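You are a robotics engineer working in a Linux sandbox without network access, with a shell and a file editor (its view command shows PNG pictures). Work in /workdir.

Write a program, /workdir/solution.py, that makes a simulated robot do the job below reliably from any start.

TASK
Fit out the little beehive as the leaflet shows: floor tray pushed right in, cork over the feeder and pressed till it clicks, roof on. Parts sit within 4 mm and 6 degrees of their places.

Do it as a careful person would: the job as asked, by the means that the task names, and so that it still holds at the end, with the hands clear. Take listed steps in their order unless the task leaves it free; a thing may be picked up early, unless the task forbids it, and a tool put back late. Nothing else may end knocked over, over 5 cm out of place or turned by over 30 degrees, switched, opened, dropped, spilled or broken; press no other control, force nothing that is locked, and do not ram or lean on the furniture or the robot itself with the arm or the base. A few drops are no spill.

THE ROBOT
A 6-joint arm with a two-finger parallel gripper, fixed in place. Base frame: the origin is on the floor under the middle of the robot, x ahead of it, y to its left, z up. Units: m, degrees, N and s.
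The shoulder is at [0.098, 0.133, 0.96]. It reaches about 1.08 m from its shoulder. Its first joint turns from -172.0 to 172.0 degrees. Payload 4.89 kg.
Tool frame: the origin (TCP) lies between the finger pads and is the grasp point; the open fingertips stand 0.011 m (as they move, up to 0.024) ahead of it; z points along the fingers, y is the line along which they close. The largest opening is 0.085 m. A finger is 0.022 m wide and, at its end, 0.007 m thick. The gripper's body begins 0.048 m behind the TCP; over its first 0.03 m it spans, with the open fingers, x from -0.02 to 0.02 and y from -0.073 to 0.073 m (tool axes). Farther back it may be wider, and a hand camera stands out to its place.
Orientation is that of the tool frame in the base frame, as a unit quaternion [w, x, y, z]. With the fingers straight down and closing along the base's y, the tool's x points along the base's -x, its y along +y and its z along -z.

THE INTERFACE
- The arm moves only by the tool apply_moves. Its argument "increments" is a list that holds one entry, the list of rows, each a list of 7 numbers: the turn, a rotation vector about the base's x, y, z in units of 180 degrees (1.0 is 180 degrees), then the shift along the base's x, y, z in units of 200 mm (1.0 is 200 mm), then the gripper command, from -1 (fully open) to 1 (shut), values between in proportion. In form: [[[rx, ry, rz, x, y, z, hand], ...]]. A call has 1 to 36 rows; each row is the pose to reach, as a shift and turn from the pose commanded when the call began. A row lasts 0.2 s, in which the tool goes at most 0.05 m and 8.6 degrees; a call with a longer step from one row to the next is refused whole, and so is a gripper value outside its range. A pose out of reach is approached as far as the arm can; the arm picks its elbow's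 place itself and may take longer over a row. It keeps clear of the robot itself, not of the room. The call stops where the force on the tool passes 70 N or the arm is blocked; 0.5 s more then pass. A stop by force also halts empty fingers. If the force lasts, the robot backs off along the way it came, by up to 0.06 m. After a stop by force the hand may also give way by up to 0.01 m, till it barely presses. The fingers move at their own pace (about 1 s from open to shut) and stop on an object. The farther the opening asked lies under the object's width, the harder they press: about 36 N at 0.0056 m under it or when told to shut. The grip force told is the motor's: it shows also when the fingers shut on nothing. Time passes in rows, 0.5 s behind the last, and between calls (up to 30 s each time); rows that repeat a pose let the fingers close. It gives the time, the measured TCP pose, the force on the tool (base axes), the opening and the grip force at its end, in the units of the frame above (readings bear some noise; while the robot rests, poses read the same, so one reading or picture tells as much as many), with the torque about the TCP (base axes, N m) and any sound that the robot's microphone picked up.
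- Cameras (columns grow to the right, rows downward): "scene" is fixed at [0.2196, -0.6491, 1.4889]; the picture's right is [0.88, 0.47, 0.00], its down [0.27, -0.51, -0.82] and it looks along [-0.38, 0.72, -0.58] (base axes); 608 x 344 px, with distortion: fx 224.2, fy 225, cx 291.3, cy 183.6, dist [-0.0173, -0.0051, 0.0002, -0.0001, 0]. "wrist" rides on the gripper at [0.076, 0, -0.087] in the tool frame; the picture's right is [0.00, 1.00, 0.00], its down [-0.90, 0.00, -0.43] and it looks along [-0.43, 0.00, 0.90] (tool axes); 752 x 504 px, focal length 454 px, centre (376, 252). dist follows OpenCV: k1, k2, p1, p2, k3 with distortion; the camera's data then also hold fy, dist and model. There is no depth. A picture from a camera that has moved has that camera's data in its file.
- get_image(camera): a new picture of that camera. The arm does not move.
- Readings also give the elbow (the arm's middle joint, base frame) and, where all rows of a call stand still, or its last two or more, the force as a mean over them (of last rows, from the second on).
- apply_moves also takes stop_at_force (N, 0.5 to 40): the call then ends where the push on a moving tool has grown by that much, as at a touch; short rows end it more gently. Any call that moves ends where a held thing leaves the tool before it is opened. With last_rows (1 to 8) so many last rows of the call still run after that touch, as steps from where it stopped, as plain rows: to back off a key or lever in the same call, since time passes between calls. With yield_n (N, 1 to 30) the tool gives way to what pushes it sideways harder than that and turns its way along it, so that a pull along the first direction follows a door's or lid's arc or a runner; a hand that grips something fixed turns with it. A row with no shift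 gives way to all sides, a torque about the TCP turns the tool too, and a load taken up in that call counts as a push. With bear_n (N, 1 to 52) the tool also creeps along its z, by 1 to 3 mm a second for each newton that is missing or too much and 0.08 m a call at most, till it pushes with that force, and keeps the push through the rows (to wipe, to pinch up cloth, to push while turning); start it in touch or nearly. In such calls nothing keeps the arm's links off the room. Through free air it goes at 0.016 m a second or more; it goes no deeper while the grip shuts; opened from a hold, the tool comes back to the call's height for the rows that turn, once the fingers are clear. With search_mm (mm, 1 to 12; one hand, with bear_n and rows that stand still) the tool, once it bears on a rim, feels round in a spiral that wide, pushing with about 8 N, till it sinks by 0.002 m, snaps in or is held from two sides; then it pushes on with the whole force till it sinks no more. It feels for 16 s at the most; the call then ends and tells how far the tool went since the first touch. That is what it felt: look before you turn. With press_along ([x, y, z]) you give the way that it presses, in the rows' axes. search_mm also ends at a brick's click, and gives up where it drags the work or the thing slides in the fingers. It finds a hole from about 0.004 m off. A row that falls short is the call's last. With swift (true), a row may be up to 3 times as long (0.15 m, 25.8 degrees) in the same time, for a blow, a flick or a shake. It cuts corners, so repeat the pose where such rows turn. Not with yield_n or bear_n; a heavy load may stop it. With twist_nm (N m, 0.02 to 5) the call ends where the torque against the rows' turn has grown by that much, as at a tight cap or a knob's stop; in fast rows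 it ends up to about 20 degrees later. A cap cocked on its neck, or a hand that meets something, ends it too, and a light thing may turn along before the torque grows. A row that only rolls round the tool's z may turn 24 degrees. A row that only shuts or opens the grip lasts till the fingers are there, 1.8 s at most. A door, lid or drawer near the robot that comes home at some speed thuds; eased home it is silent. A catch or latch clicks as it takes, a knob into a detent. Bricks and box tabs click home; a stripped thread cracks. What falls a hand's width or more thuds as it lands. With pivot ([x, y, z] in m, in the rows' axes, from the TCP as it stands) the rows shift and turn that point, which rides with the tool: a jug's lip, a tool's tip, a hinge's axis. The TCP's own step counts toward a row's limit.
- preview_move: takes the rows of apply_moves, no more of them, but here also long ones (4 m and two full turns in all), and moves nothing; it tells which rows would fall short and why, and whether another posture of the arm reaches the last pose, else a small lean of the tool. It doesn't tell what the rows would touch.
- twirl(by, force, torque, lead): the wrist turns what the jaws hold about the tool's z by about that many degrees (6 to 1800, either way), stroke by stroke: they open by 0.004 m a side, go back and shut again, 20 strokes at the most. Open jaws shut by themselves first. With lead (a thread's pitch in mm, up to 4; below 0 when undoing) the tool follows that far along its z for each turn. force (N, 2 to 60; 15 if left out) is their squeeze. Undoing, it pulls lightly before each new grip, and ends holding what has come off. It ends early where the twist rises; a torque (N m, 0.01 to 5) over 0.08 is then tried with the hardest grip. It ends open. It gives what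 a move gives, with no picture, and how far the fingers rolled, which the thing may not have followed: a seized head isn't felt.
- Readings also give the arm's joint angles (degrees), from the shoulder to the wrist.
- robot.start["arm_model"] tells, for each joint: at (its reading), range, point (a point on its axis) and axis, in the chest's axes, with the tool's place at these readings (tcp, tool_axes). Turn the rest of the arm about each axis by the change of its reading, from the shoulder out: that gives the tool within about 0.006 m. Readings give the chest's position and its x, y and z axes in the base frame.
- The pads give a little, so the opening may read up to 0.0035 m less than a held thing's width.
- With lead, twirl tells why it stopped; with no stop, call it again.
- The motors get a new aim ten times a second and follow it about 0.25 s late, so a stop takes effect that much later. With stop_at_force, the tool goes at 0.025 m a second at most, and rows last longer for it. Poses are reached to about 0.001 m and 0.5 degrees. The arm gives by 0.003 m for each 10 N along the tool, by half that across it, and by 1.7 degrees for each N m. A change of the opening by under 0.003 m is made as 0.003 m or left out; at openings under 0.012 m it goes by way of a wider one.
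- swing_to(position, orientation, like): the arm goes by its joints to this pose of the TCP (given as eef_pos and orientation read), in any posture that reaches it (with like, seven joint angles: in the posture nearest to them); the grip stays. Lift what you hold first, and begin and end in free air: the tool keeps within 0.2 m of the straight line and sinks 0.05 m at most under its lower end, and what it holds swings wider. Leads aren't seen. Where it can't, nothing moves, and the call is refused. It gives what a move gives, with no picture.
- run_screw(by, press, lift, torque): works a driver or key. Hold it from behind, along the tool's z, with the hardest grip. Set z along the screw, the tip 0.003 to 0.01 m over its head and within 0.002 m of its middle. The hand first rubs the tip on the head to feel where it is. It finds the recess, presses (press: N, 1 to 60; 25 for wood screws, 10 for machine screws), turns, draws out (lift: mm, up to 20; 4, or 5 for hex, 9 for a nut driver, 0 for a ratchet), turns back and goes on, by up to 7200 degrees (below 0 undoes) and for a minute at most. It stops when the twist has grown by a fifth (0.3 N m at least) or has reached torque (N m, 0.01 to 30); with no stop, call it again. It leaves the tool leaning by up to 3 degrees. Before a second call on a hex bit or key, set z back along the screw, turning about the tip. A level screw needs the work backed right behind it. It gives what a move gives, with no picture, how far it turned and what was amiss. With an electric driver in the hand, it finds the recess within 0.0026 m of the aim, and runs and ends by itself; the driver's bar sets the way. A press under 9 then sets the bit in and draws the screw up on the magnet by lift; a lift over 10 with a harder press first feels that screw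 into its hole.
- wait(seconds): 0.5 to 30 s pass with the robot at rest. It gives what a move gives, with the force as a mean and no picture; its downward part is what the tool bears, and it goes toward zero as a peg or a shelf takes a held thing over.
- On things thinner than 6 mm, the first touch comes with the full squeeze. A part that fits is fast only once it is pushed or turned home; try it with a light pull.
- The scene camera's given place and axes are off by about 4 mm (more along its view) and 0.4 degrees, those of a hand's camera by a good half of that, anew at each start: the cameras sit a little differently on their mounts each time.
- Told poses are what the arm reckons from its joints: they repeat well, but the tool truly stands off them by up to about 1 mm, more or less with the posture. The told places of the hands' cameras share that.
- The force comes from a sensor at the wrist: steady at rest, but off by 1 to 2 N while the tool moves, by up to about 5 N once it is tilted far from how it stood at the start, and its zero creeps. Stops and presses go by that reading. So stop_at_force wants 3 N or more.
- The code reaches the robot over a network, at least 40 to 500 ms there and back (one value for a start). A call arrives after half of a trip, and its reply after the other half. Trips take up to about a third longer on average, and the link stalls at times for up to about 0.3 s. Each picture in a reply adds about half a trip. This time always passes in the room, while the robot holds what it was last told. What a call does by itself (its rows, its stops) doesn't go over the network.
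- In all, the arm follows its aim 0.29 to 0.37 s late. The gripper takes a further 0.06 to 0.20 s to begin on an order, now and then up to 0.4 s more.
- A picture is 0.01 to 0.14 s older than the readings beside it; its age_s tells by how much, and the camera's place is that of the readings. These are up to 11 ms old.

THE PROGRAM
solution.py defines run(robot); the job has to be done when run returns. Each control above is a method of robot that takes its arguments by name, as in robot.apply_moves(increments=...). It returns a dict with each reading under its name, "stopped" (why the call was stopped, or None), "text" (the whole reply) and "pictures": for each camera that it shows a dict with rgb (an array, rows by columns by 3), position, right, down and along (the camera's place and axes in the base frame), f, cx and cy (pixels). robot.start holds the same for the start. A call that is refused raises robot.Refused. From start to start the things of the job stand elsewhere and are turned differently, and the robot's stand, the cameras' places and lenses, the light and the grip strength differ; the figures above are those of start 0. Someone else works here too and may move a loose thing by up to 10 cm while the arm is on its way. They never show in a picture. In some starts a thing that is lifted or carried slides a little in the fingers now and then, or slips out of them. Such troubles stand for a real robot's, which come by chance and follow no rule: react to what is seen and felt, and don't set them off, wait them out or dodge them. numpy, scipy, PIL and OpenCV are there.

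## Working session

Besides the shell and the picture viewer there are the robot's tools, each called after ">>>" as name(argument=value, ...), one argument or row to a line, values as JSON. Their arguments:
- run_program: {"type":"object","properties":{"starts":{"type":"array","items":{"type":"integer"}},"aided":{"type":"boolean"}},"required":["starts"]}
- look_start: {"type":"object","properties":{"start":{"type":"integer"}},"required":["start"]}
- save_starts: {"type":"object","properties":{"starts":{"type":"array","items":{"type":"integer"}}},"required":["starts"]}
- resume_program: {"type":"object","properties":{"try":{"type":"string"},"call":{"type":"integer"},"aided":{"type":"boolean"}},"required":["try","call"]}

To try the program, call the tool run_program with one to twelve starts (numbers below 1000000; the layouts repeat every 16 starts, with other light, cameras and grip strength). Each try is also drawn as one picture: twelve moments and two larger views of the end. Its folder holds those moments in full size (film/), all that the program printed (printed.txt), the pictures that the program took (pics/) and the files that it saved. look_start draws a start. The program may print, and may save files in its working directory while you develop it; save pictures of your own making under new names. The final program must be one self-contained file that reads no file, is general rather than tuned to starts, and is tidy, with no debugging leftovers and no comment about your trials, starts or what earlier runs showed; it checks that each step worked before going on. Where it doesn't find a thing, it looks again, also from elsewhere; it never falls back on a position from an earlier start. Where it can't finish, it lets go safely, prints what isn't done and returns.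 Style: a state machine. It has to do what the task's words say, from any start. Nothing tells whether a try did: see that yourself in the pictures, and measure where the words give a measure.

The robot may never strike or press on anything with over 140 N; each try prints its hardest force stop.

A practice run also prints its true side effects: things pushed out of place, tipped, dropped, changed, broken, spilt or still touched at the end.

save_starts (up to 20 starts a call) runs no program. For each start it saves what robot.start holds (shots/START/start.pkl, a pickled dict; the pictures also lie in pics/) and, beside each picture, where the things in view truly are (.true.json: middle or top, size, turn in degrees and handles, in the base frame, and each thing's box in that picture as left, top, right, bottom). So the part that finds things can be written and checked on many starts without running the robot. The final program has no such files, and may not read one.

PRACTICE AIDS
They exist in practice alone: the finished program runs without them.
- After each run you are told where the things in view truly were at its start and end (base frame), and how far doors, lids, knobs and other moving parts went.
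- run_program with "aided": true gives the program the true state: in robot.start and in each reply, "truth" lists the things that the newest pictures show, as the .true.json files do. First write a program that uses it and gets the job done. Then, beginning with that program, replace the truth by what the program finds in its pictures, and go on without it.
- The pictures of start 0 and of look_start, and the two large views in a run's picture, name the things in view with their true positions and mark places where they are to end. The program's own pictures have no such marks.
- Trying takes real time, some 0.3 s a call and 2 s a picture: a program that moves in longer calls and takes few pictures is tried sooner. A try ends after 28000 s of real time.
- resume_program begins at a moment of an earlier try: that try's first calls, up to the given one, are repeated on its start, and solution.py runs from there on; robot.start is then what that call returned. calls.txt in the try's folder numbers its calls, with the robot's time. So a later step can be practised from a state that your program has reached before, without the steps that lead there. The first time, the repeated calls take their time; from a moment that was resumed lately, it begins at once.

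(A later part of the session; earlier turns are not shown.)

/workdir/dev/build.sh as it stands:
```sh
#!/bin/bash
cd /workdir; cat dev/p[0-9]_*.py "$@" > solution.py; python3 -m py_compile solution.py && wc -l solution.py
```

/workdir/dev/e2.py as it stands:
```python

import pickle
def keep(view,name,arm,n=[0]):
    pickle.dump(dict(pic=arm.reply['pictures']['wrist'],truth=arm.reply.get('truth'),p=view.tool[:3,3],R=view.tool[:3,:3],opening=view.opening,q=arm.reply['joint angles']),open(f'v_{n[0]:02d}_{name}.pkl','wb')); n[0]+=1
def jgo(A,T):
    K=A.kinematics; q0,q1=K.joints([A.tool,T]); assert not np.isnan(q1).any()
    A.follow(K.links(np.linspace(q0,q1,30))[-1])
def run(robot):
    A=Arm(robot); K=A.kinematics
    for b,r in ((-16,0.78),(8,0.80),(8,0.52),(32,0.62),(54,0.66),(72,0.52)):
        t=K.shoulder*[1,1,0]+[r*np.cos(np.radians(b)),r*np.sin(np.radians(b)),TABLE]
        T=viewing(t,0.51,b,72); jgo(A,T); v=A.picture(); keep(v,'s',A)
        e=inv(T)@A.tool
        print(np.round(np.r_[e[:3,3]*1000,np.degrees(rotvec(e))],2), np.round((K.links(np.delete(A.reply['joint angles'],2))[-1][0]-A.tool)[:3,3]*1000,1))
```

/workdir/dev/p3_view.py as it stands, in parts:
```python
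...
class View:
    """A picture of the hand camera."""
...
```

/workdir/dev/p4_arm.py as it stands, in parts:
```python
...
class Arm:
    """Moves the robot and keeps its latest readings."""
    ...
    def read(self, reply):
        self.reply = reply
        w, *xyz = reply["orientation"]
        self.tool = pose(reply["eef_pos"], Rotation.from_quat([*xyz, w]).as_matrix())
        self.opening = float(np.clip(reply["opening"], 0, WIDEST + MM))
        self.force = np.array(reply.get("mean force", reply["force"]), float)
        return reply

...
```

```bash
cd /workdir; tail -12 solution.py; ls dev runs
```

```text
def keep(view,name,arm,n=[0]):
    pickle.dump(dict(pic=arm.reply['pictures']['wrist'],truth=arm.reply.get('truth'),p=view.tool[:3,3],R=view.tool[:3,:3],opening=view.opening,q=arm.reply['joint angles']),open(f'v_{n[0]:02d}_{name}.pkl','wb')); n[0]+=1
def jgo(A,T):
    K=A.kinematics; q0,q1=K.joints([A.tool,T]); assert not np.isnan(q1).any()
    A.follow(K.links(np.linspace(q0,q1,30))[-1])
def run(robot):
    A=Arm(robot); K=A.kinematics
    for b,r in ((-16,0.78),(8,0.80),(8,0.52),(32,0.62),(54,0.66),(72,0.52)):
        t=K.shoulder*[1,1,0]+[r*np.cos(np.radians(b)),r*np.sin(np.radians(b)),TABLE]
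        T=viewing(t,0.51,b,72); jgo(A,T); v=A.picture(); keep(v,'s',A)
        e=inv(T)@A.tool
        print(np.round(np.r_[e[:3,3]*1000,np.degrees(rotvec(e))],2), np.round((K.links(np.delete(A.reply['joint angles'],2))[-1][0]-A.tool)[:3,3]*1000,1))
dev:
base0.py
build.sh
dimfit.py
e1.py
e2.py
ld.py
p1_geom.py
p2_parts.py
p3_view.py
p4_arm.py
tools.py
u.py

runs:
002_start1
003_start1
004_start1
005_start1
```

>>> run_program(
  starts=[0,2,3,5,6,8,9,12,13,15],
  aided=true,
)

```text
start 0: the program crashed; ended at 3 s after 2 calls; force stops 0; side effects: none; picture: runs/006_start0/film.png
truly, at the start (base frame, m): hive body middle [0.678, 0.342, 0.813], turned -145.0 degrees; floor tray middle [0.457, 0.458, 0.754], turned -175.0 degrees; entrance gate middle [1.038, 0.057, 0.745], turned 47.0 degrees; queen excluder middle [0.81, 0.032, 0.803], turned -45.0 degrees; feeder middle [0.298, 0.607, 0.792], turned 149.0 degrees; comb frame middle [0.689, 0.152, 0.798], turned -45.0 degrees; comb frame middle [0.719, 0.122, 0.798], turned -45.0 degrees; comb frame middle [0.749, 0.093, 0.798], turned -45.0 degrees; comb frame middle [0.779, 0.063, 0.798], turned -45.0 degrees; crown board middle [0.528, 0.697, 0.751], turned 134.0 degrees; hive roof middle [0.908, 0.194, 0.778], turned 137.0 degrees; cork middle [0.852, -0.119, 0.75], turned 36.0 degrees; frame holder middle [0.75, 0.092, 0.754], turned -45.0 degrees; gate holder middle [0.887, -0.003, 0.753], turned 45.0 degrees
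truly, at the end (base frame, m): hive body middle [0.678, 0.342, 0.813], turned -145.0 degrees; floor tray middle [0.457, 0.458, 0.754], turned -175.0 degrees; entrance gate middle [1.038, 0.057, 0.745], turned 47.0 degrees; queen excluder middle [0.81, 0.032, 0.803], turned -45.0 degrees; feeder middle [0.298, 0.607, 0.792], turned 149.0 degrees; comb frame middle [0.689, 0.152, 0.798], turned -45.0 degrees; comb frame middle [0.719, 0.122, 0.798], turned -45.0 degrees; comb frame middle [0.749, 0.093, 0.798], turned -45.0 degrees; comb frame middle [0.779, 0.063, 0.798], turned -45.0 degrees; crown board middle [0.528, 0.697, 0.751], turned 134.0 degrees; hive roof middle [0.908, 0.194, 0.778], turned 137.0 degrees; cork middle [0.852, -0.119, 0.75], turned 36.0 degrees
Traceback (most recent call last):
  File "solution.py", line 633, in run
    T=viewing(t,0.51,b,72); jgo(A,T); v=A.picture(); keep(v,'s',A)
                                        ~~~~~~~~~^^
  File "solution.py", line 620, in picture
    reply = self.read(self.robot.get_image(camera="wrist"))
  File "solution.py", line 577, in read
    w, *xyz = reply["orientation"]
              ~~~~~^^^^^^^^^^^^^^^
KeyError: 'orientation'

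start 2: the program crashed; ended at 3 s after 2 calls; force stops 0; side effects: none; picture: runs/006_start2/film.png
truly, at the start (base frame, m): hive body middle [0.525, 0.225, 0.813], turned -132.0 degrees; floor tray middle [0.318, 0.373, 0.754], turned -57.0 degrees; entrance gate middle [0.84, -0.232, 0.745], turned 137.0 degrees; queen excluder middle [0.71, -0.056, 0.803], turned -52.0 degrees; feeder middle [0.192, 0.641, 0.792], turned 75.0 degrees; comb frame middle [0.605, 0.078, 0.798], turned -52.0 degrees; comb frame middle [0.631, 0.045, 0.798], turned -52.0 degrees; comb frame middle [0.657, 0.012, 0.798], turned -52.0 degrees; comb frame middle [0.683, -0.021, 0.798], turned -52.0 degrees; crown board middle [0.435, 0.57, 0.751], turned 147.0 degrees; hive roof middle [0.864, 0.104, 0.778], turned -36.0 degrees; cork middle [0.959, -0.121, 0.75], turned -171.0 degrees; frame holder middle [0.658, 0.011, 0.754], turned -52.0 degrees
truly, at the end (base frame, m): hive body middle [0.525, 0.225, 0.813], turned -132.0 degrees; floor tray middle [0.318, 0.373, 0.754], turned -57.0 degrees; entrance gate middle [0.84, -0.232, 0.745], turned 137.0 degrees; queen excluder middle [0.71, -0.056, 0.803], turned -52.0 degrees; feeder middle [0.192, 0.641, 0.792], turned 75.0 degrees; comb frame middle [0.605, 0.078, 0.798], turned -52.0 degrees; comb frame middle [0.631, 0.045, 0.798], turned -52.0 degrees; comb frame middle [0.657, 0.012, 0.798], turned -52.0 degrees; comb frame middle [0.683, -0.021, 0.798], turned -52.0 degrees; crown board middle [0.435, 0.57, 0.751], turned 147.0 degrees; hive roof middle [0.864, 0.104, 0.778], turned -36.0 degrees; cork middle [0.959, -0.121, 0.75], turned -171.0 degrees; gate holder middle [0.852, -0.109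, 0.753], turned 45.0 degrees; frame holder middle [0.658, 0.011, 0.754], turned -52.0 degrees
Traceback (most recent call last):
  File "solution.py", line 633, in run
    T=viewing(t,0.51,b,72); jgo(A,T); v=A.picture(); keep(v,'s',A)
                                        ~~~~~~~~~^^
  File "solution.py", line 620, in picture
    reply = self.read(self.robot.get_image(camera="wrist"))
  File "solution.py", line 577, in read
    w, *xyz = reply["orientation"]
              ~~~~~^^^^^^^^^^^^^^^
KeyError: 'orientation'

start 3: the program crashed; ended at 3 s after 2 calls; force stops 0; side effects: none; picture: runs/006_start3/film.png
truly, at the start (base frame, m): hive body middle [0.673, 0.097, 0.813], turned -48.0 degrees; floor tray middle [0.445, 0.264, 0.754], turned 74.0 degrees; entrance gate middle [0.984, -0.328, 0.745], turned -30.0 degrees; queen excluder middle [0.865, -0.196, 0.803], turned -47.0 degrees; feeder middle [0.429, 0.542, 0.792], turned -99.0 degrees; comb frame middle [0.749, -0.071, 0.798], turned -47.0 degrees; comb frame middle [0.778, -0.102, 0.798], turned -47.0 degrees; comb frame middle [0.806, -0.133, 0.798], turned -47.0 degrees; comb frame middle [0.835, -0.164, 0.798], turned -47.0 degrees; crown board middle [0.588, 0.409, 0.751], turned -49.0 degrees; hive roof middle [1.046, -0.008, 0.778], turned 45.0 degrees; cork middle [0.871, -0.299, 0.75], turned 108.0 degrees; frame holder middle [0.807, -0.133, 0.754], turned -47.0 degrees
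truly, at the end (base frame, m): hive body middle [0.673, 0.097, 0.813], turned -48.0 degrees; floor tray middle [0.445, 0.264, 0.754], turned 74.0 degrees; entrance gate middle [0.984, -0.328, 0.745], turned -30.0 degrees; queen excluder middle [0.865, -0.196, 0.803], turned -47.0 degrees; feeder middle [0.429, 0.542, 0.792], turned -99.0 degrees; comb frame middle [0.749, -0.071, 0.798], turned -47.0 degrees; comb frame middle [0.778, -0.102, 0.798], turned -47.0 degrees; comb frame middle [0.806, -0.133, 0.798], turned -47.0 degrees; comb frame middle [0.835, -0.164, 0.798], turned -47.0 degrees; crown board middle [0.588, 0.409, 0.751], turned -49.0 degrees; hive roof middle [1.046, -0.008, 0.778], turned 45.0 degrees; cork middle [0.871, -0.299, 0.75], turned 108.0 degrees; frame holder middle [0.807, -0.133, 0.754], turned -47.0 degrees; gate holder middle [0.958, -0.215, 0.753], turned 45.0 degrees
Traceback (most recent call last):
  File "solution.py", line 633, in run
    T=viewing(t,0.51,b,72); jgo(A,T); v=A.picture(); keep(v,'s',A)
                                        ~~~~~~~~~^^
  File "solution.py", line 620, in picture
    reply = self.read(self.robot.get_image(camera="wrist"))
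  File "solution.py", line 577, in read
    w, *xyz = reply["orientation"]
              ~~~~~^^^^^^^^^^^^^^^
KeyError: 'orientation'

start 5: the program crashed; ended at 5 s after 2 calls; force stops 0; side effects: none; picture: runs/006_start5/film.png
truly, at the start (base frame, m): hive body middle [0.692, 0.183, 0.813], turned -49.0 degrees; floor tray middle [0.448, 0.37, 0.754], turned 130.0 degrees; entrance gate middle [0.965, -0.221, 0.753], turned 35.0 degrees; queen excluder middle [0.888, -0.111, 0.803], turned -44.0 degrees; feeder middle [0.399, 0.608, 0.792], turned 107.0 degrees; comb frame middle [0.766, 0.008, 0.798], turned -44.0 degrees; comb frame middle [0.796, -0.021, 0.798], turned -44.0 degrees; comb frame middle [0.826, -0.051, 0.798], turned -44.0 degrees; comb frame middle [0.856, -0.08, 0.798], turned -44.0 degrees; crown board middle [0.589, 0.491, 0.751], turned -37.0 degrees; hive roof middle [0.979, 0.041, 0.778], turned -45.0 degrees; cork middle [0.858, -0.229, 0.75], turned 95.0 degrees
truly, at the end (base frame, m): hive body middle [0.692, 0.183, 0.813], turned -49.0 degrees; floor tray middle [0.448, 0.37, 0.754], turned 130.0 degrees; entrance gate middle [0.965, -0.221, 0.753], turned 35.0 degrees; queen excluder middle [0.888, -0.111, 0.803], turned -44.0 degrees; feeder middle [0.399, 0.608, 0.792], turned 107.0 degrees; comb frame middle [0.766, 0.008, 0.798], turned -44.0 degrees; comb frame middle [0.796, -0.021, 0.798], turned -44.0 degrees; comb frame middle [0.826, -0.051, 0.798], turned -44.0 degrees; comb frame middle [0.856, -0.08, 0.798], turned -44.0 degrees; crown board middle [0.589, 0.491, 0.751], turned -37.0 degrees; hive roof middle [0.979, 0.041, 0.778], turned -45.0 degrees; cork middle [0.858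, -0.229, 0.75], turned 95.0 degrees; frame holder middle [0.827, -0.051, 0.754], turned -44.0 degrees
Traceback (most recent call last):
  File "solution.py", line 633, in run
    T=viewing(t,0.51,b,72); jgo(A,T); v=A.picture(); keep(v,'s',A)
                                        ~~~~~~~~~^^
  File "solution.py", line 620, in picture
    reply = self.read(self.robot.get_image(camera="wrist"))
  File "solution.py", line 577, in read
    w, *xyz = reply["orientation"]
              ~~~~~^^^^^^^^^^^^^^^
KeyError: 'orientation'

start 6: the program crashed; ended at 4 s after 2 calls; force stops 0; side effects: none; picture: runs/006_start6/film.png
truly, at the start (base frame, m): hive body middle [0.607, 0.196, 0.813], turned -127.0 degrees; floor tray middle [0.399, 0.319, 0.754], turned 129.0 degrees; entrance gate middle [0.928, -0.134, 0.751], turned 30.0 degrees; queen excluder middle [0.778, -0.098, 0.803], turned -37.0 degrees; feeder middle [0.311, 0.517, 0.792], turned 20.0 degrees; comb frame middle [0.643, 0.005, 0.798], turned -37.0 degrees; comb frame middle [0.676, -0.021, 0.798], turned -37.0 degrees; comb frame middle [0.71, -0.046, 0.798], turned -37.0 degrees; comb frame middle [0.743, -0.071, 0.798], turned -37.0 degrees; crown board middle [0.476, 0.577, 0.751], turned -35.0 degrees; hive roof middle [0.987, -0.011, 0.778], turned 138.0 degrees; cork middle [0.864, -0.277, 0.75], turned 71.0 degrees; frame holder middle [0.711, -0.047, 0.754], turned -37.0 degrees
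truly, at the end (base frame, m): hive body middle [0.607, 0.196, 0.813], turned -127.0 degrees; floor tray middle [0.399, 0.319, 0.754], turned 129.0 degrees; entrance gate middle [0.928, -0.134, 0.751], turned 30.0 degrees; queen excluder middle [0.778, -0.098, 0.803], turned -37.0 degrees; feeder middle [0.311, 0.517, 0.792], turned 20.0 degrees; comb frame middle [0.643, 0.005, 0.798], turned -37.0 degrees; comb frame middle [0.676, -0.021, 0.798], turned -37.0 degrees; comb frame middle [0.71, -0.046, 0.798], turned -37.0 degrees; comb frame middle [0.743, -0.071, 0.798], turned -37.0 degrees; crown board middle [0.476, 0.577, 0.751], turned -35.0 degrees; hive roof middle [0.987, -0.011, 0.778], turned 138.0 degrees; cork middle [0.864, -0.277, 0.75], turned 71.0 degrees; frame holder middle [0.711, -0.047, 0.754], turned -37.0 degrees; gate holder middle [0.887, -0.145, 0.753], turned 45.0 degrees
Traceback (most recent call last):
  File "solution.py", line 633, in run
    T=viewing(t,0.51,b,72); jgo(A,T); v=A.picture(); keep(v,'s',A)
                                        ~~~~~~~~~^^
  File "solution.py", line 620, in picture
    reply = self.read(self.robot.get_image(camera="wrist"))
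  File "solution.py", line 577, in read
    w, *xyz = reply["orientation"]
              ~~~~~^^^^^^^^^^^^^^^
KeyError: 'orientation'

start 8: the program crashed; ended at 5 s after 2 calls; force stops 0; side effects: none; picture: runs/006_start8/film.png
truly, at the start (base frame, m): hive body middle [0.512, 0.167, 0.813], turned -130.0 degrees; floor tray middle [0.335, 0.322, 0.754], turned 163.0 degrees; entrance gate middle [0.821, -0.231, 0.751], turned -64.0 degrees; queen excluder middle [0.702, -0.132, 0.803], turned -54.0 degrees; feeder middle [0.214, 0.47, 0.792], turned -51.0 degrees; comb frame middle [0.602, 0.006, 0.798], turned -54.0 degrees; comb frame middle [0.627, -0.028, 0.798], turned -54.0 degrees; comb frame middle [0.651, -0.062, 0.798], turned -54.0 degrees; comb frame middle [0.676, -0.096, 0.798], turned -54.0 degrees; crown board middle [0.481, 0.465, 0.751], turned -40.0 degrees; hive roof middle [0.839, 0.063, 0.778], turned -43.0 degrees; cork middle [0.723, -0.222, 0.75], turned 133.0 degrees
truly, at the end (base frame, m): hive body middle [0.512, 0.167, 0.813], turned -130.0 degrees; floor tray middle [0.335, 0.322, 0.754], turned 163.0 degrees; entrance gate middle [0.821, -0.231, 0.751], turned -64.0 degrees; queen excluder middle [0.702, -0.132, 0.803], turned -54.0 degrees; feeder middle [0.214, 0.47, 0.792], turned -51.0 degrees; comb frame middle [0.602, 0.006, 0.798], turned -54.0 degrees; comb frame middle [0.627, -0.028, 0.798], turned -54.0 degrees; comb frame middle [0.651, -0.062, 0.798], turned -54.0 degrees; comb frame middle [0.676, -0.096, 0.798], turned -54.0 degrees; crown board middle [0.481, 0.465, 0.751], turned -40.0 degrees; hive roof middle [0.839, 0.063, 0.778], turned -43.0 degrees; cork middle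 [0.723, -0.222, 0.75], turned 133.0 degrees; gate holder middle [0.806, -0.191, 0.753], turned 34.0 degrees; frame holder middle [0.652, -0.063, 0.754], turned -54.0 degrees
Traceback (most recent call last):
  File "solution.py", line 633, in run
    T=viewing(t,0.51,b,72); jgo(A,T); v=A.picture(); keep(v,'s',A)
                                        ~~~~~~~~~^^
  File "solution.py", line 620, in picture
    reply = self.read(self.robot.get_image(camera="wrist"))
  File "solution.py", line 577, in read
    w, *xyz = reply["orientation"]
              ~~~~~^^^^^^^^^^^^^^^
KeyError: 'orientation'

start 9: the program crashed; ended at 5 s after 2 calls; force stops 0; side effects: none; picture: runs/006_start9/film.png
truly, at the start (base frame, m): hive body middle [0.673, 0.188, 0.813], turned 74.0 degrees; floor tray middle [0.4, 0.324, 0.754], turned -79.0 degrees; entrance gate middle [1.047, -0.279, 0.745], turned 134.0 degrees; queen excluder middle [0.838, -0.134, 0.803], turned -42.0 degrees; feeder middle [0.392, 0.581, 0.792], turned -102.0 degrees; comb frame middle [0.71, -0.021, 0.798], turned -42.0 degrees; comb frame middle [0.742, -0.049, 0.798], turned -42.0 degrees; comb frame middle [0.773, -0.077, 0.798], turned -42.0 degrees; comb frame middle [0.805, -0.105, 0.798], turned -42.0 degrees; crown board middle [0.63, 0.507, 0.751], turned 52.0 degrees; hive roof middle [0.951, 0.01, 0.778], turned -41.0 degrees; cork middle [0.77, -0.224, 0.75], turned -168.0 degrees
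truly, at the end (base frame, m): hive body middle [0.673, 0.188, 0.813], turned 74.0 degrees; floor tray middle [0.4, 0.324, 0.754], turned -79.0 degrees; entrance gate middle [1.047, -0.279, 0.745], turned 134.0 degrees; queen excluder middle [0.838, -0.134, 0.803], turned -42.0 degrees; feeder middle [0.392, 0.581, 0.792], turned -102.0 degrees; comb frame middle [0.71, -0.021, 0.798], turned -42.0 degrees; comb frame middle [0.742, -0.049, 0.798], turned -42.0 degrees; comb frame middle [0.773, -0.077, 0.798], turned -42.0 degrees; comb frame middle [0.805, -0.105, 0.798], turned -42.0 degrees; crown board middle [0.63, 0.507, 0.751], turned 52.0 degrees; hive roof middle [0.951, 0.01, 0.778], turned -41.0 degrees; cork middle [0.77, -0.224, 0.75], turned -168.0 degrees; frame holder middle [0.774, -0.078, 0.754], turned -42.0 degrees; gate holder middle [0.923, -0.18, 0.753], turned 45.0 degrees
Traceback (most recent call last):
  File "solution.py", line 633, in run
    T=viewing(t,0.51,b,72); jgo(A,T); v=A.picture(); keep(v,'s',A)
                                        ~~~~~~~~~^^
  File "solution.py", line 620, in picture
    reply = self.read(self.robot.get_image(camera="wrist"))
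  File "solution.py", line 577, in read
    w, *xyz = reply["orientation"]
              ~~~~~^^^^^^^^^^^^^^^
KeyError: 'orientation'

start 12: the program crashed; ended at 7 s after 2 calls; force stops 0; side effects: none; picture: runs/006_start12/film.png
truly, at the start (base frame, m): hive body middle [0.58, 0.307, 0.813], turned -43.0 degrees; floor tray middle [0.393, 0.511, 0.754], turned -36.0 degrees; entrance gate middle [0.674, 0.025, 0.745], turned -62.0 degrees; queen excluder middle [0.81, 0.032, 0.803], turned -45.0 degrees; feeder middle [0.314, 0.706, 0.792], turned -21.0 degrees; comb frame middle [0.689, 0.152, 0.798], turned -45.0 degrees; comb frame middle [0.719, 0.122, 0.798], turned -45.0 degrees; comb frame middle [0.749, 0.093, 0.798], turned -45.0 degrees; comb frame middle [0.779, 0.063, 0.798], turned -45.0 degrees; crown board middle [0.51, 0.617, 0.751], turned -40.0 degrees; hive roof middle [0.919, 0.209, 0.778], turned -49.0 degrees; cork middle [0.928, -0.121, 0.75], turned -112.0 degrees
truly, at the end (base frame, m): hive body middle [0.58, 0.307, 0.813], turned -43.0 degrees; floor tray middle [0.393, 0.511, 0.754], turned -36.0 degrees; entrance gate middle [0.674, 0.025, 0.745], turned -62.0 degrees; queen excluder middle [0.81, 0.032, 0.803], turned -45.0 degrees; comb frame middle [0.689, 0.152, 0.798], turned -45.0 degrees; comb frame middle [0.719, 0.122, 0.798], turned -45.0 degrees; comb frame middle [0.749, 0.093, 0.798], turned -45.0 degrees; comb frame middle [0.779, 0.063, 0.798], turned -45.0 degrees; crown board middle [0.51, 0.617, 0.751], turned -40.0 degrees; hive roof middle [0.919, 0.209, 0.778], turned -49.0 degrees; cork middle [0.928, -0.121, 0.75], turned -112.0 degrees
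Traceback (most recent call last):
  File "solution.py", line 633, in run
    T=viewing(t,0.51,b,72); jgo(A,T); v=A.picture(); keep(v,'s',A)
                                        ~~~~~~~~~^^
  File "solution.py", line 620, in picture
    reply = self.read(self.robot.get_image(camera="wrist"))
  File "solution.py", line 577, in read
    w, *xyz = reply["orientation"]
              ~~~~~^^^^^^^^^^^^^^^
KeyError: 'orientation'

start 13: the program crashed; ended at 3 s after 2 calls; force stops 0; side effects: none; picture: runs/006_start13/film.png
truly, at the start (base frame, m): hive body middle [0.557, 0.288, 0.813], turned 65.0 degrees; floor tray middle [0.342, 0.45, 0.754], turned -51.0 degrees; entrance gate middle [0.613, -0.063, 0.745], turned 10.0 degrees; queen excluder middle [0.739, -0.039, 0.803], turned -45.0 degrees; feeder middle [0.241, 0.351, 0.792], turned 56.0 degrees; comb frame middle [0.619, 0.081, 0.798], turned -45.0 degrees; comb frame middle [0.648, 0.052, 0.798], turned -45.0 degrees; comb frame middle [0.678, 0.022, 0.798], turned -45.0 degrees; comb frame middle [0.708, -0.008, 0.798], turned -45.0 degrees; crown board middle [0.44, 0.66, 0.751], turned -53.0 degrees; hive roof middle [0.923, 0.043, 0.778], turned -55.0 degrees; cork middle [0.862, -0.132, 0.75], turned 45.0 degrees; frame holder middle [0.679, 0.021, 0.754], turned -45.0 degrees; gate holder middle [0.817, -0.074, 0.753], turned 45.0 degrees
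truly, at the end (base frame, m): hive body middle [0.557, 0.288, 0.813], turned 65.0 degrees; floor tray middle [0.342, 0.45, 0.754], turned -51.0 degrees; entrance gate middle [0.613, -0.063, 0.745], turned 10.0 degrees; queen excluder middle [0.739, -0.039, 0.803], turned -45.0 degrees; feeder middle [0.241, 0.351, 0.792], turned 56.0 degrees; comb frame middle [0.619, 0.081, 0.798], turned -45.0 degrees; comb frame middle [0.648, 0.052, 0.798], turned -45.0 degrees; comb frame middle [0.678, 0.022, 0.798], turned -45.0 degrees; comb frame middle [0.708, -0.008, 0.798], turned -45.0 degrees; crown board middle [0.44, 0.66, 0.751], turned -53.0 degrees; hive roof middle [0.923, 0.043, 0.778], turned -55.0 degrees; cork middle [0.862, -0.132, 0.75], turned 45.0 degrees; gate holder middle [0.817, -0.074, 0.753], turned 45.0 degrees; frame holder middle [0.679, 0.021, 0.754], turned -45.0 degrees
Traceback (most recent call last):
  File "solution.py", line 633, in run
    T=viewing(t,0.51,b,72); jgo(A,T); v=A.picture(); keep(v,'s',A)
                                        ~~~~~~~~~^^
  File "solution.py", line 620, in picture
    reply = self.read(self.robot.get_image(camera="wrist"))
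  File "solution.py", line 577, in read
    w, *xyz = reply["orientation"]
              ~~~~~^^^^^^^^^^^^^^^
KeyError: 'orientation'

start 15: the program crashed; ended at 3 s after 2 calls; force stops 0; side effects: none; picture: runs/006_start15/film.png
truly, at the start (base frame, m): hive body middle [0.678, 0.178, 0.813], turned 130.0 degrees; floor tray middle [0.47, 0.33, 0.754], turned -105.0 degrees; entrance gate middle [1.032, -0.19, 0.745], turned 63.0 degrees; queen excluder middle [0.877, -0.116, 0.803], turned -42.0 degrees; feeder middle [0.316, 0.456, 0.792], turned -31.0 degrees; comb frame middle [0.751, -0.001, 0.798], turned -42.0 degrees; comb frame middle [0.782, -0.029, 0.798], turned -42.0 degrees; comb frame middle [0.813, -0.058, 0.798], turned -42.0 degrees; comb frame middle [0.844, -0.086, 0.798], turned -42.0 degrees; crown board middle [0.591, 0.493, 0.751], turned -48.0 degrees; hive roof middle [1.103, 0.058, 0.778], turned -137.0 degrees; cork middle [0.953, -0.279, 0.75], turned -34.0 degrees
truly, at the end (base frame, m): hive body middle [0.678, 0.178, 0.813], turned 130.0 degrees; floor tray middle [0.47, 0.33, 0.754], turned -105.0 degrees; entrance gate middle [1.032, -0.19, 0.745], turned 63.0 degrees; queen excluder middle [0.877, -0.116, 0.803], turned -42.0 degrees; feeder middle [0.316, 0.456, 0.792], turned -31.0 degrees; comb frame middle [0.751, -0.001, 0.798], turned -42.0 degrees; comb frame middle [0.782, -0.029, 0.798], turned -42.0 degrees; comb frame middle [0.813, -0.058, 0.798], turned -42.0 degrees; comb frame middle [0.844, -0.086, 0.798], turned -42.0 degrees; crown board middle [0.591, 0.493, 0.751], turned -48.0 degrees; hive roof middle [1.103, 0.058, 0.778], turned -137.0 degrees; cork middle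 [0.953, -0.279, 0.75], turned -34.0 degrees; frame holder middle [0.814, -0.058, 0.754], turned -42.0 degrees; gate holder middle [0.958, -0.145, 0.753], turned 45.0 degrees
Traceback (most recent call last):
  File "solution.py", line 633, in run
    T=viewing(t,0.51,b,72); jgo(A,T); v=A.picture(); keep(v,'s',A)
                                        ~~~~~~~~~^^
  File "solution.py", line 620, in picture
    reply = self.read(self.robot.get_image(camera="wrist"))
  File "solution.py", line 577, in read
    w, *xyz = reply["orientation"]
              ~~~~~^^^^^^^^^^^^^^^
KeyError: 'orientation'
```

```bash
cd /workdir
python3 - <<'E'
s=open('/workdir/dev/p4_arm.py').read()
s=s.replace('''        reply = self.read(self.robot.get_image(camera="wrist"))
        return View(reply["pictures"]["wrist"], self.tool, self.opening, self.mount)''','''        return View(self.robot.get_image(camera="wrist")["pictures"]["wrist"], self.tool, self.opening, self.mount)''')
open('/workdir/dev/p4_arm.py','w').write(s)
E
cat > dev/dbg.py <<'E'

import pickle, time
_n=[0]
def _picture(self):
    o=self.robot.get_image(camera="wrist"); P=o['pictures']['wrist']
    pickle.dump(dict(pic={k:v for k,v in P.items()},truth=o.get('truth'),p=self.tool[:3,3],R=self.tool[:3,:3],opening=self.opening,q=self.reply['joint angles'],mount=self.mount.error.copy()),open(f'v_{_n[0]:03d}.pkl','wb'))
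    v=View(P,self.tool,self.opening,self.mount); v.n=_n[0]; v.truth=o.get('truth'); _n[0]+=1
    return v
Arm.picture=_picture
np.set_printoptions(precision=3,suppress=True,linewidth=160)
E
sed -i '/^import pickle/d;/^def keep/,+1d;s/; keep(v,.s.,A)//' dev/e2.py; dev/build.sh dev/dbg.py dev/e2.py
```

```text
641 solution.py
```

>>> run_program(
  starts=[0],
  aided=true,
)

```text
start 0: the program ran to its end; ended at 18 s after 12 calls; force stops 0; side effects: none; picture: runs/007_start0/film.png
truly, at the start (base frame, m): hive body middle [0.678, 0.342, 0.813], turned -145.0 degrees; floor tray middle [0.457, 0.458, 0.754], turned -175.0 degrees; entrance gate middle [1.038, 0.057, 0.745], turned 47.0 degrees; queen excluder middle [0.81, 0.032, 0.803], turned -45.0 degrees; feeder middle [0.298, 0.607, 0.792], turned 149.0 degrees; comb frame middle [0.689, 0.152, 0.798], turned -45.0 degrees; comb frame middle [0.719, 0.122, 0.798], turned -45.0 degrees; comb frame middle [0.749, 0.093, 0.798], turned -45.0 degrees; comb frame middle [0.779, 0.063, 0.798], turned -45.0 degrees; crown board middle [0.528, 0.697, 0.751], turned 134.0 degrees; hive roof middle [0.908, 0.194, 0.778], turned 137.0 degrees; cork middle [0.852, -0.119, 0.75], turned 36.0 degrees; frame holder middle [0.75, 0.092, 0.754], turned -45.0 degrees; gate holder middle [0.887, -0.003, 0.753], turned 45.0 degrees
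truly, at the end (base frame, m): hive body middle [0.678, 0.342, 0.813], turned -145.0 degrees; floor tray middle [0.457, 0.458, 0.754], turned -175.0 degrees; entrance gate middle [1.038, 0.057, 0.745], turned 47.0 degrees; queen excluder middle [0.81, 0.032, 0.803], turned -45.0 degrees; feeder middle [0.298, 0.607, 0.792], turned 149.0 degrees; comb frame middle [0.689, 0.152, 0.798], turned -45.0 degrees; comb frame middle [0.719, 0.122, 0.798], turned -45.0 degrees; comb frame middle [0.749, 0.093, 0.798], turned -45.0 degrees; comb frame middle [0.779, 0.063, 0.798], turned -45.0 degrees; crown board middle [0.528, 0.697, 0.751], turned 134.0 degrees; hive roof middle [0.908, 0.194, 0.778], turned 137.0 degrees; cork middle [0.852, -0.119, 0.75], turned 36.0 degrees
[ 0.25 -0.32 -0.17  0.02  0.26  0.13] [-0.  -0.2 -0.3]
[-0.58  0.39  0.33 -0.07 -0.03  0.18] [ 0.4 -0.8  0.1]
[ 0.38 -0.02 -0.15 -0.13 -0.26 -0.29] [ 0.2 -0.2  0.4]
[0.15 0.27 0.12 0.1  0.17 0.01] [-0.   0.1  0.7]
[-0.18 -0.84  0.38  0.03 -0.15  0.26] [-0.2  0.  -0.1]
[ 0.6   0.05 -0.23  0.14  0.23 -0.05] [0.4 0.  0. ]
```

>>> run_program(
  starts=[2,19,5,22,8,25,13,31],
  aided=true,
)

```text
start 2: the program ran to its end; ended at 18 s after 12 calls; force stops 0; side effects: none; picture: runs/008_start2/film.png
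truly, at the start (base frame, m): hive body middle [0.525, 0.225, 0.813], turned -132.0 degrees; floor tray middle [0.318, 0.373, 0.754], turned -57.0 degrees; entrance gate middle [0.84, -0.232, 0.745], turned 137.0 degrees; queen excluder middle [0.71, -0.056, 0.803], turned -52.0 degrees; feeder middle [0.192, 0.641, 0.792], turned 75.0 degrees; comb frame middle [0.605, 0.078, 0.798], turned -52.0 degrees; comb frame middle [0.631, 0.045, 0.798], turned -52.0 degrees; comb frame middle [0.657, 0.012, 0.798], turned -52.0 degrees; comb frame middle [0.683, -0.021, 0.798], turned -52.0 degrees; crown board middle [0.435, 0.57, 0.751], turned 147.0 degrees; hive roof middle [0.864, 0.104, 0.778], turned -36.0 degrees; cork middle [0.959, -0.121, 0.75], turned -171.0 degrees; frame holder middle [0.658, 0.011, 0.754], turned -52.0 degrees
truly, at the end (base frame, m): hive body middle [0.525, 0.225, 0.813], turned -132.0 degrees; floor tray middle [0.318, 0.373, 0.754], turned -57.0 degrees; entrance gate middle [0.84, -0.232, 0.745], turned 137.0 degrees; queen excluder middle [0.71, -0.056, 0.803], turned -52.0 degrees; feeder middle [0.192, 0.641, 0.792], turned 75.0 degrees; comb frame middle [0.605, 0.078, 0.798], turned -52.0 degrees; comb frame middle [0.631, 0.045, 0.798], turned -52.0 degrees; comb frame middle [0.657, 0.012, 0.798], turned -52.0 degrees; comb frame middle [0.683, -0.021, 0.798], turned -52.0 degrees; crown board middle [0.435, 0.57, 0.751], turned 147.0 degrees; hive roof middle [0.864, 0.104, 0.778], turned -36.0 degrees; cork middle [0.959, -0.121, 0.75], turned -171.0 degrees
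[ 0.11 -0.61  0.22  0.09 -0.1   0.14] [ 0.1  0.  -0.4]
[-0.1   0.45 -0.32  0.04  0.21  0.07] [0.1 0.1 0.1]
[ 0.29 -0.33  0.04 -0.06 -0.03  0.07] [ 0.3  0.5 -0.4]
[-0.21  0.92  0.68  0.11  0.17 -0.1 ] [ 0.4 -0.5 -0.4]
[ 0.59 -0.59 -0.33 -0.25 -0.05 -0.12] [-0.3  0.2 -0.6]
[-0.15 -0.24 -0.12 -0.12 -0.38 -0.07] [-0.1 -0.1  0.4]

start 19: the program ran to its end; ended at 20 s after 12 calls; force stops 0; side effects: none; picture: runs/008_start19/film.png
truly, at the start (base frame, m): hive body middle [0.673, 0.097, 0.813], turned -48.0 degrees; floor tray middle [0.445, 0.264, 0.754], turned 74.0 degrees; entrance gate middle [0.984, -0.328, 0.745], turned -30.0 degrees; queen excluder middle [0.865, -0.196, 0.803], turned -47.0 degrees; feeder middle [0.429, 0.542, 0.792], turned -99.0 degrees; comb frame middle [0.749, -0.071, 0.798], turned -47.0 degrees; comb frame middle [0.778, -0.102, 0.798], turned -47.0 degrees; comb frame middle [0.806, -0.133, 0.798], turned -47.0 degrees; comb frame middle [0.835, -0.164, 0.798], turned -47.0 degrees; crown board middle [0.588, 0.409, 0.751], turned -49.0 degrees; hive roof middle [1.046, -0.008, 0.778], turned 45.0 degrees; cork middle [0.871, -0.299, 0.75], turned 108.0 degrees; frame holder middle [0.807, -0.133, 0.754], turned -47.0 degrees
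truly, at the end (base frame, m): hive body middle [0.673, 0.097, 0.813], turned -48.0 degrees; floor tray middle [0.445, 0.264, 0.754], turned 74.0 degrees; entrance gate middle [0.984, -0.328, 0.745], turned -30.0 degrees; queen excluder middle [0.865, -0.196, 0.803], turned -47.0 degrees; feeder middle [0.429, 0.542, 0.792], turned -99.0 degrees; comb frame middle [0.749, -0.071, 0.798], turned -47.0 degrees; comb frame middle [0.778, -0.102, 0.798], turned -47.0 degrees; comb frame middle [0.806, -0.133, 0.798], turned -47.0 degrees; comb frame middle [0.835, -0.164, 0.798], turned -47.0 degrees; crown board middle [0.588, 0.409, 0.751], turned -49.0 degrees; hive roof middle [1.046, -0.008, 0.778], turned 45.0 degrees; cork middle [0.871, -0.299, 0.75], turned 108.0 degrees
[ 0.27  0.09 -0.27 -0.02  0.03  0.24] [-0.3 -0.5 -0.7]
[-0.27  0.02 -0.14  0.18  0.11 -0.15] [-0.2 -0.4  0.3]
[-0.3  -0.81  0.46 -0.04 -0.26 -0.04] [ 0.3 -0.4  0.5]
[ 0.06  1.02 -0.09 -0.31  0.29  0.23] [0.1 0.2 0.8]
[-0.07  0.1  -0.01  0.07 -0.15 -0.36] [ 0.6 -0.5 -0.5]
[ 0.49 -0.77  0.16  0.05 -0.25  0.26] [ 0.1 -0.1 -0.1]

start 5: the program ran to its end; ended at 18 s after 12 calls; force stops 0; side effects: none; picture: runs/008_start5/film.png
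truly, at the start (base frame, m): hive body middle [0.692, 0.183, 0.813], turned -49.0 degrees; floor tray middle [0.448, 0.37, 0.754], turned 130.0 degrees; entrance gate middle [0.965, -0.221, 0.753], turned 35.0 degrees; queen excluder middle [0.888, -0.111, 0.803], turned -44.0 degrees; feeder middle [0.399, 0.608, 0.792], turned 107.0 degrees; comb frame middle [0.766, 0.008, 0.798], turned -44.0 degrees; comb frame middle [0.796, -0.021, 0.798], turned -44.0 degrees; comb frame middle [0.826, -0.051, 0.798], turned -44.0 degrees; comb frame middle [0.856, -0.08, 0.798], turned -44.0 degrees; crown board middle [0.589, 0.491, 0.751], turned -37.0 degrees; hive roof middle [0.979, 0.041, 0.778], turned -45.0 degrees; cork middle [0.858, -0.229, 0.75], turned 95.0 degrees
truly, at the end (base frame, m): hive body middle [0.692, 0.183, 0.813], turned -49.0 degrees; floor tray middle [0.448, 0.37, 0.754], turned 130.0 degrees; entrance gate middle [0.965, -0.221, 0.753], turned 35.0 degrees; queen excluder middle [0.888, -0.111, 0.803], turned -44.0 degrees; feeder middle [0.399, 0.608, 0.792], turned 107.0 degrees; comb frame middle [0.766, 0.008, 0.798], turned -44.0 degrees; comb frame middle [0.796, -0.021, 0.798], turned -44.0 degrees; comb frame middle [0.826, -0.051, 0.798], turned -44.0 degrees; comb frame middle [0.856, -0.08, 0.798], turned -44.0 degrees; crown board middle [0.589, 0.491, 0.751], turned -37.0 degrees; hive roof middle [0.979, 0.041, 0.778], turned -45.0 degrees; cork middle [0.858, -0.229, 0.75], turned 95.0 degrees
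[-0.21 -0.11  0.58 -0.22  0.18  0.12] [-0.3 -0.8  0.7]
[ 0.68  0.25 -0.62  0.18 -0.13  0.09] [-0.1 -0.   0.3]
[-0.54 -0.44  0.33  0.18 -0.13  0.09] [-0.4 -0.1  0.1]
[ 0.09  1.16 -0.09  0.12  0.16 -0.21] [-0.2  0.1 -0. ]
[ 0.06 -0.46 -0.3  -0.46  0.11 -0.19] [-0.2 -0.1 -0.6]
[ 0.49 -0.45  0.16  0.31 -0.21  0.12] [ 0.4  0.1 -0.2]

start 22: the program ran to its end; ended at 21 s after 12 calls; force stops 0; side effects: none; picture: runs/008_start22/film.png
truly, at the start (base frame, m): hive body middle [0.607, 0.196, 0.813], turned -127.0 degrees; floor tray middle [0.399, 0.319, 0.754], turned 129.0 degrees; entrance gate middle [0.928, -0.134, 0.751], turned 30.0 degrees; queen excluder middle [0.778, -0.098, 0.803], turned -37.0 degrees; feeder middle [0.311, 0.517, 0.792], turned 20.0 degrees; comb frame middle [0.643, 0.005, 0.798], turned -37.0 degrees; comb frame middle [0.676, -0.021, 0.798], turned -37.0 degrees; comb frame middle [0.71, -0.046, 0.798], turned -37.0 degrees; comb frame middle [0.743, -0.072, 0.798], turned -37.0 degrees; crown board middle [0.476, 0.577, 0.751], turned -35.0 degrees; hive roof middle [0.987, -0.011, 0.778], turned 138.0 degrees; cork middle [0.864, -0.277, 0.75], turned 71.0 degrees; frame holder middle [0.711, -0.047, 0.754], turned -37.0 degrees
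truly, at the end (base frame, m): hive body middle [0.607, 0.196, 0.813], turned -127.0 degrees; floor tray middle [0.399, 0.319, 0.754], turned 129.0 degrees; entrance gate middle [0.928, -0.134, 0.751], turned 30.0 degrees; queen excluder middle [0.778, -0.098, 0.803], turned -37.0 degrees; feeder middle [0.311, 0.517, 0.792], turned 20.0 degrees; comb frame middle [0.643, 0.005, 0.798], turned -37.0 degrees; comb frame middle [0.676, -0.021, 0.798], turned -37.0 degrees; comb frame middle [0.71, -0.046, 0.798], turned -37.0 degrees; comb frame middle [0.743, -0.072, 0.798], turned -37.0 degrees; crown board middle [0.476, 0.577, 0.751], turned -35.0 degrees; hive roof middle [0.987, -0.011, 0.778], turned 138.0 degrees; cork middle [0.864, -0.277, 0.75], turned 71.0 degrees
[-0.02 -0.27  0.4  -0.08  0.17 -0.22] [-0.3 -0.2 -0.1]
[ 0.08  0.26 -0.7   0.06 -0.36  0.31] [ 0.  -0.5 -0.4]
[-0.5  -0.13  0.44 -0.06  0.09 -0.05] [-0. -0.  0.]
[ 0.19  0.13 -0.48  0.19  0.31 -0.1 ] [-0.1 -0.2 -0.4]
[ 0.14 -0.36  0.62  0.09  0.    0.16] [ 0.1 -0.3  0.5]
[-0.29  0.33 -0.04 -0.52 -0.24  0.06] [ 0.1 -0.6  0.1]

start 8: the program ran to its end; ended at 20 s after 12 calls; force stops 0; side effects: none; picture: runs/008_start8/film.png
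truly, at the start (base frame, m): hive body middle [0.512, 0.167, 0.813], turned -130.0 degrees; floor tray middle [0.335, 0.322, 0.754], turned 163.0 degrees; entrance gate middle [0.821, -0.231, 0.751], turned -64.0 degrees; queen excluder middle [0.702, -0.132, 0.803], turned -54.0 degrees; feeder middle [0.214, 0.47, 0.792], turned -51.0 degrees; comb frame middle [0.602, 0.006, 0.798], turned -54.0 degrees; comb frame middle [0.627, -0.028, 0.798], turned -54.0 degrees; comb frame middle [0.651, -0.062, 0.798], turned -54.0 degrees; comb frame middle [0.676, -0.096, 0.798], turned -54.0 degrees; crown board middle [0.481, 0.465, 0.751], turned -40.0 degrees; hive roof middle [0.839, 0.063, 0.778], turned -43.0 degrees; cork middle [0.723, -0.222, 0.75], turned 133.0 degrees
truly, at the end (base frame, m): hive body middle [0.512, 0.167, 0.813], turned -130.0 degrees; floor tray middle [0.335, 0.322, 0.754], turned 163.0 degrees; entrance gate middle [0.821, -0.231, 0.751], turned -64.0 degrees; queen excluder middle [0.702, -0.132, 0.803], turned -54.0 degrees; feeder middle [0.214, 0.47, 0.792], turned -51.0 degrees; comb frame middle [0.602, 0.006, 0.798], turned -54.0 degrees; comb frame middle [0.627, -0.028, 0.798], turned -54.0 degrees; comb frame middle [0.651, -0.062, 0.798], turned -54.0 degrees; comb frame middle [0.676, -0.096, 0.798], turned -54.0 degrees; crown board middle [0.481, 0.465, 0.751], turned -40.0 degrees; hive roof middle [0.839, 0.063, 0.778], turned -43.0 degrees; cork middle [0.723, -0.222, 0.75], turned 133.0 degrees
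[-0.13 -0.43  0.08 -0.13  0.05  0.24] [-0.5  0.5  0.2]
[-0.01  0.36 -0.1   0.28  0.23 -0.03] [ 0.1  0.5 -0.3]
[ 0.14  0.05  0.02 -0.04 -0.14 -0.04] [0.2 0.4 0.6]
[-0.28 -0.13 -0.14 -0.04 -0.12 -0.22] [-0.4  0.3 -0.2]
[ 0.14  0.48 -0.39  0.13 -0.09  0.26] [0.2 0.  0.5]
[ 0.14 -0.04  0.62  0.06  0.17 -0.22] [0.1 0.3 0.3]

start 25: the program ran to its end; ended at 16 s after 12 calls; force stops 0; side effects: none; picture: runs/008_start25/film.png
truly, at the start (base frame, m): hive body middle [0.673, 0.188, 0.813], turned 74.0 degrees; floor tray middle [0.4, 0.324, 0.754], turned -79.0 degrees; entrance gate middle [1.047, -0.279, 0.745], turned 134.0 degrees; queen excluder middle [0.838, -0.134, 0.803], turned -42.0 degrees; feeder middle [0.392, 0.581, 0.792], turned -102.0 degrees; comb frame middle [0.71, -0.021, 0.798], turned -42.0 degrees; comb frame middle [0.742, -0.049, 0.798], turned -42.0 degrees; comb frame middle [0.773, -0.077, 0.798], turned -42.0 degrees; comb frame middle [0.805, -0.105, 0.798], turned -42.0 degrees; crown board middle [0.63, 0.507, 0.751], turned 52.0 degrees; hive roof middle [0.951, 0.01, 0.778], turned -41.0 degrees; cork middle [0.77, -0.224, 0.75], turned -168.0 degrees; frame holder middle [0.774, -0.078, 0.754], turned -42.0 degrees
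truly, at the end (base frame, m): hive body middle [0.673, 0.188, 0.813], turned 74.0 degrees; floor tray middle [0.4, 0.324, 0.754], turned -79.0 degrees; entrance gate middle [1.047, -0.279, 0.745], turned 134.0 degrees; queen excluder middle [0.838, -0.134, 0.803], turned -42.0 degrees; feeder middle [0.392, 0.581, 0.792], turned -102.0 degrees; comb frame middle [0.71, -0.021, 0.798], turned -42.0 degrees; comb frame middle [0.742, -0.049, 0.798], turned -42.0 degrees; comb frame middle [0.773, -0.077, 0.798], turned -42.0 degrees; comb frame middle [0.805, -0.105, 0.798], turned -42.0 degrees; crown board middle [0.63, 0.507, 0.751], turned 52.0 degrees; hive roof middle [0.951, 0.01, 0.778], turned -41.0 degrees; cork middle [0.77, -0.224, 0.75], turned -168.0 degrees
[ 0.29 -0.16  0.64 -0.01  0.03  0.13] [-0.2 -0.3 -0.1]
[-0.49  0.49 -0.47  0.06  0.1  -0.04] [ 0.1 -0.1  0.1]
[-0.15 -0.09  0.08 -0.04 -0.14 -0.04] [-0.9 -0.1 -0.3]
[ 0.99 -0.19 -0.48  0.24  0.09  0.01] [-0.2  0.3  0. ]
[-0.21 -0.12  0.78 -0.36  0.16 -0.03] [ 0.1 -0.2  0.1]
[ 0.01  0.14 -0.4   0.27 -0.37  0.28] [-0.2 -0.   0.3]

start 13: the program ran to its end; ended at 19 s after 12 calls; force stops 0; side effects: none; picture: runs/008_start13/film.png
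truly, at the start (base frame, m): hive body middle [0.557, 0.288, 0.813], turned 65.0 degrees; floor tray middle [0.342, 0.45, 0.754], turned -51.0 degrees; entrance gate middle [0.613, -0.063, 0.745], turned 10.0 degrees; queen excluder middle [0.739, -0.039, 0.803], turned -45.0 degrees; feeder middle [0.241, 0.351, 0.792], turned 56.0 degrees; comb frame middle [0.619, 0.081, 0.798], turned -45.0 degrees; comb frame middle [0.648, 0.052, 0.798], turned -45.0 degrees; comb frame middle [0.678, 0.022, 0.798], turned -45.0 degrees; comb frame middle [0.708, -0.008, 0.798], turned -45.0 degrees; crown board middle [0.44, 0.66, 0.751], turned -53.0 degrees; hive roof middle [0.923, 0.043, 0.778], turned -55.0 degrees; cork middle [0.862, -0.132, 0.75], turned 45.0 degrees; frame holder middle [0.679, 0.021, 0.754], turned -45.0 degrees; gate holder middle [0.817, -0.074, 0.753], turned 45.0 degrees
truly, at the end (base frame, m): hive body middle [0.557, 0.288, 0.813], turned 65.0 degrees; floor tray middle [0.342, 0.45, 0.754], turned -51.0 degrees; entrance gate middle [0.613, -0.063, 0.745], turned 10.0 degrees; queen excluder middle [0.739, -0.039, 0.803], turned -45.0 degrees; feeder middle [0.241, 0.351, 0.792], turned 56.0 degrees; comb frame middle [0.619, 0.081, 0.798], turned -45.0 degrees; comb frame middle [0.648, 0.052, 0.798], turned -45.0 degrees; comb frame middle [0.678, 0.022, 0.798], turned -45.0 degrees; comb frame middle [0.708, -0.008, 0.798], turned -45.0 degrees; crown board middle [0.44, 0.66, 0.751], turned -53.0 degrees; hive roof middle [0.923, 0.043, 0.778], turned -55.0 degrees; cork middle [0.862, -0.132, 0.75], turned 45.0 degrees
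[ 0.36  0.16  0.05 -0.13 -0.06  0.01] [0.2 0.1 0.5]
[-0.07 -0.66 -0.11 -0.06 -0.03  0.07] [ 0.2 -0.1 -0.6]
[-0.02  0.23  0.3   0.05  0.1   0.07] [ 0.3  0.  -0.2]
[-0.31  0.31 -0.24  0.3  -0.13  0.13] [-0.3  0.4 -0.3]
[ 0.56  0.05 -0.33 -0.2   0.11 -0.17] [ 0.9 -0.1 -0.5]
[-0.08  0.02  0.8   0.13  0.23  0.11] [-0.1  0.3  0.3]

start 31: the program ran to its end; ended at 16 s after 12 calls; force stops 0; side effects: none; picture: runs/008_start31/film.png
truly, at the start (base frame, m): hive body middle [0.678, 0.178, 0.813], turned 130.0 degrees; floor tray middle [0.47, 0.33, 0.754], turned -105.0 degrees; entrance gate middle [1.032, -0.19, 0.745], turned 63.0 degrees; queen excluder middle [0.877, -0.116, 0.803], turned -42.0 degrees; feeder middle [0.316, 0.456, 0.792], turned -31.0 degrees; comb frame middle [0.751, -0.001, 0.798], turned -42.0 degrees; comb frame middle [0.782, -0.029, 0.798], turned -42.0 degrees; comb frame middle [0.813, -0.058, 0.798], turned -42.0 degrees; comb frame middle [0.844, -0.086, 0.798], turned -42.0 degrees; crown board middle [0.591, 0.493, 0.751], turned -48.0 degrees; hive roof middle [1.103, 0.058, 0.778], turned -137.0 degrees; cork middle [0.953, -0.279, 0.75], turned -34.0 degrees
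truly, at the end (base frame, m): hive body middle [0.678, 0.178, 0.813], turned 130.0 degrees; floor tray middle [0.47, 0.33, 0.754], turned -105.0 degrees; feeder middle [0.316, 0.456, 0.792], turned -31.0 degrees; crown board middle [0.591, 0.493, 0.751], turned -48.0 degrees
[ 0.16  0.09  0.62 -0.03 -0.19 -0.1 ] [ 0.1 -0.3  0. ]
[ 0.13 -0.64 -0.89  0.12  0.33  0.43] [-0.   0.3  0.5]
[-0.22  0.3   0.17 -0.17  0.08 -0.06] [ 0.2 -0.3  0.7]
[ 0.27  0.69 -0.07 -0.12 -0.26 -0.23] [0.2 0.2 0.4]
[ 0.17 -0.36  0.42  0.08  0.26  0.26] [0.2 0.6 0.5]
[ 0.51 -0.14 -0.04  0.24 -0.27 -0.3 ] [ 0.2  0.  -0. ]
```

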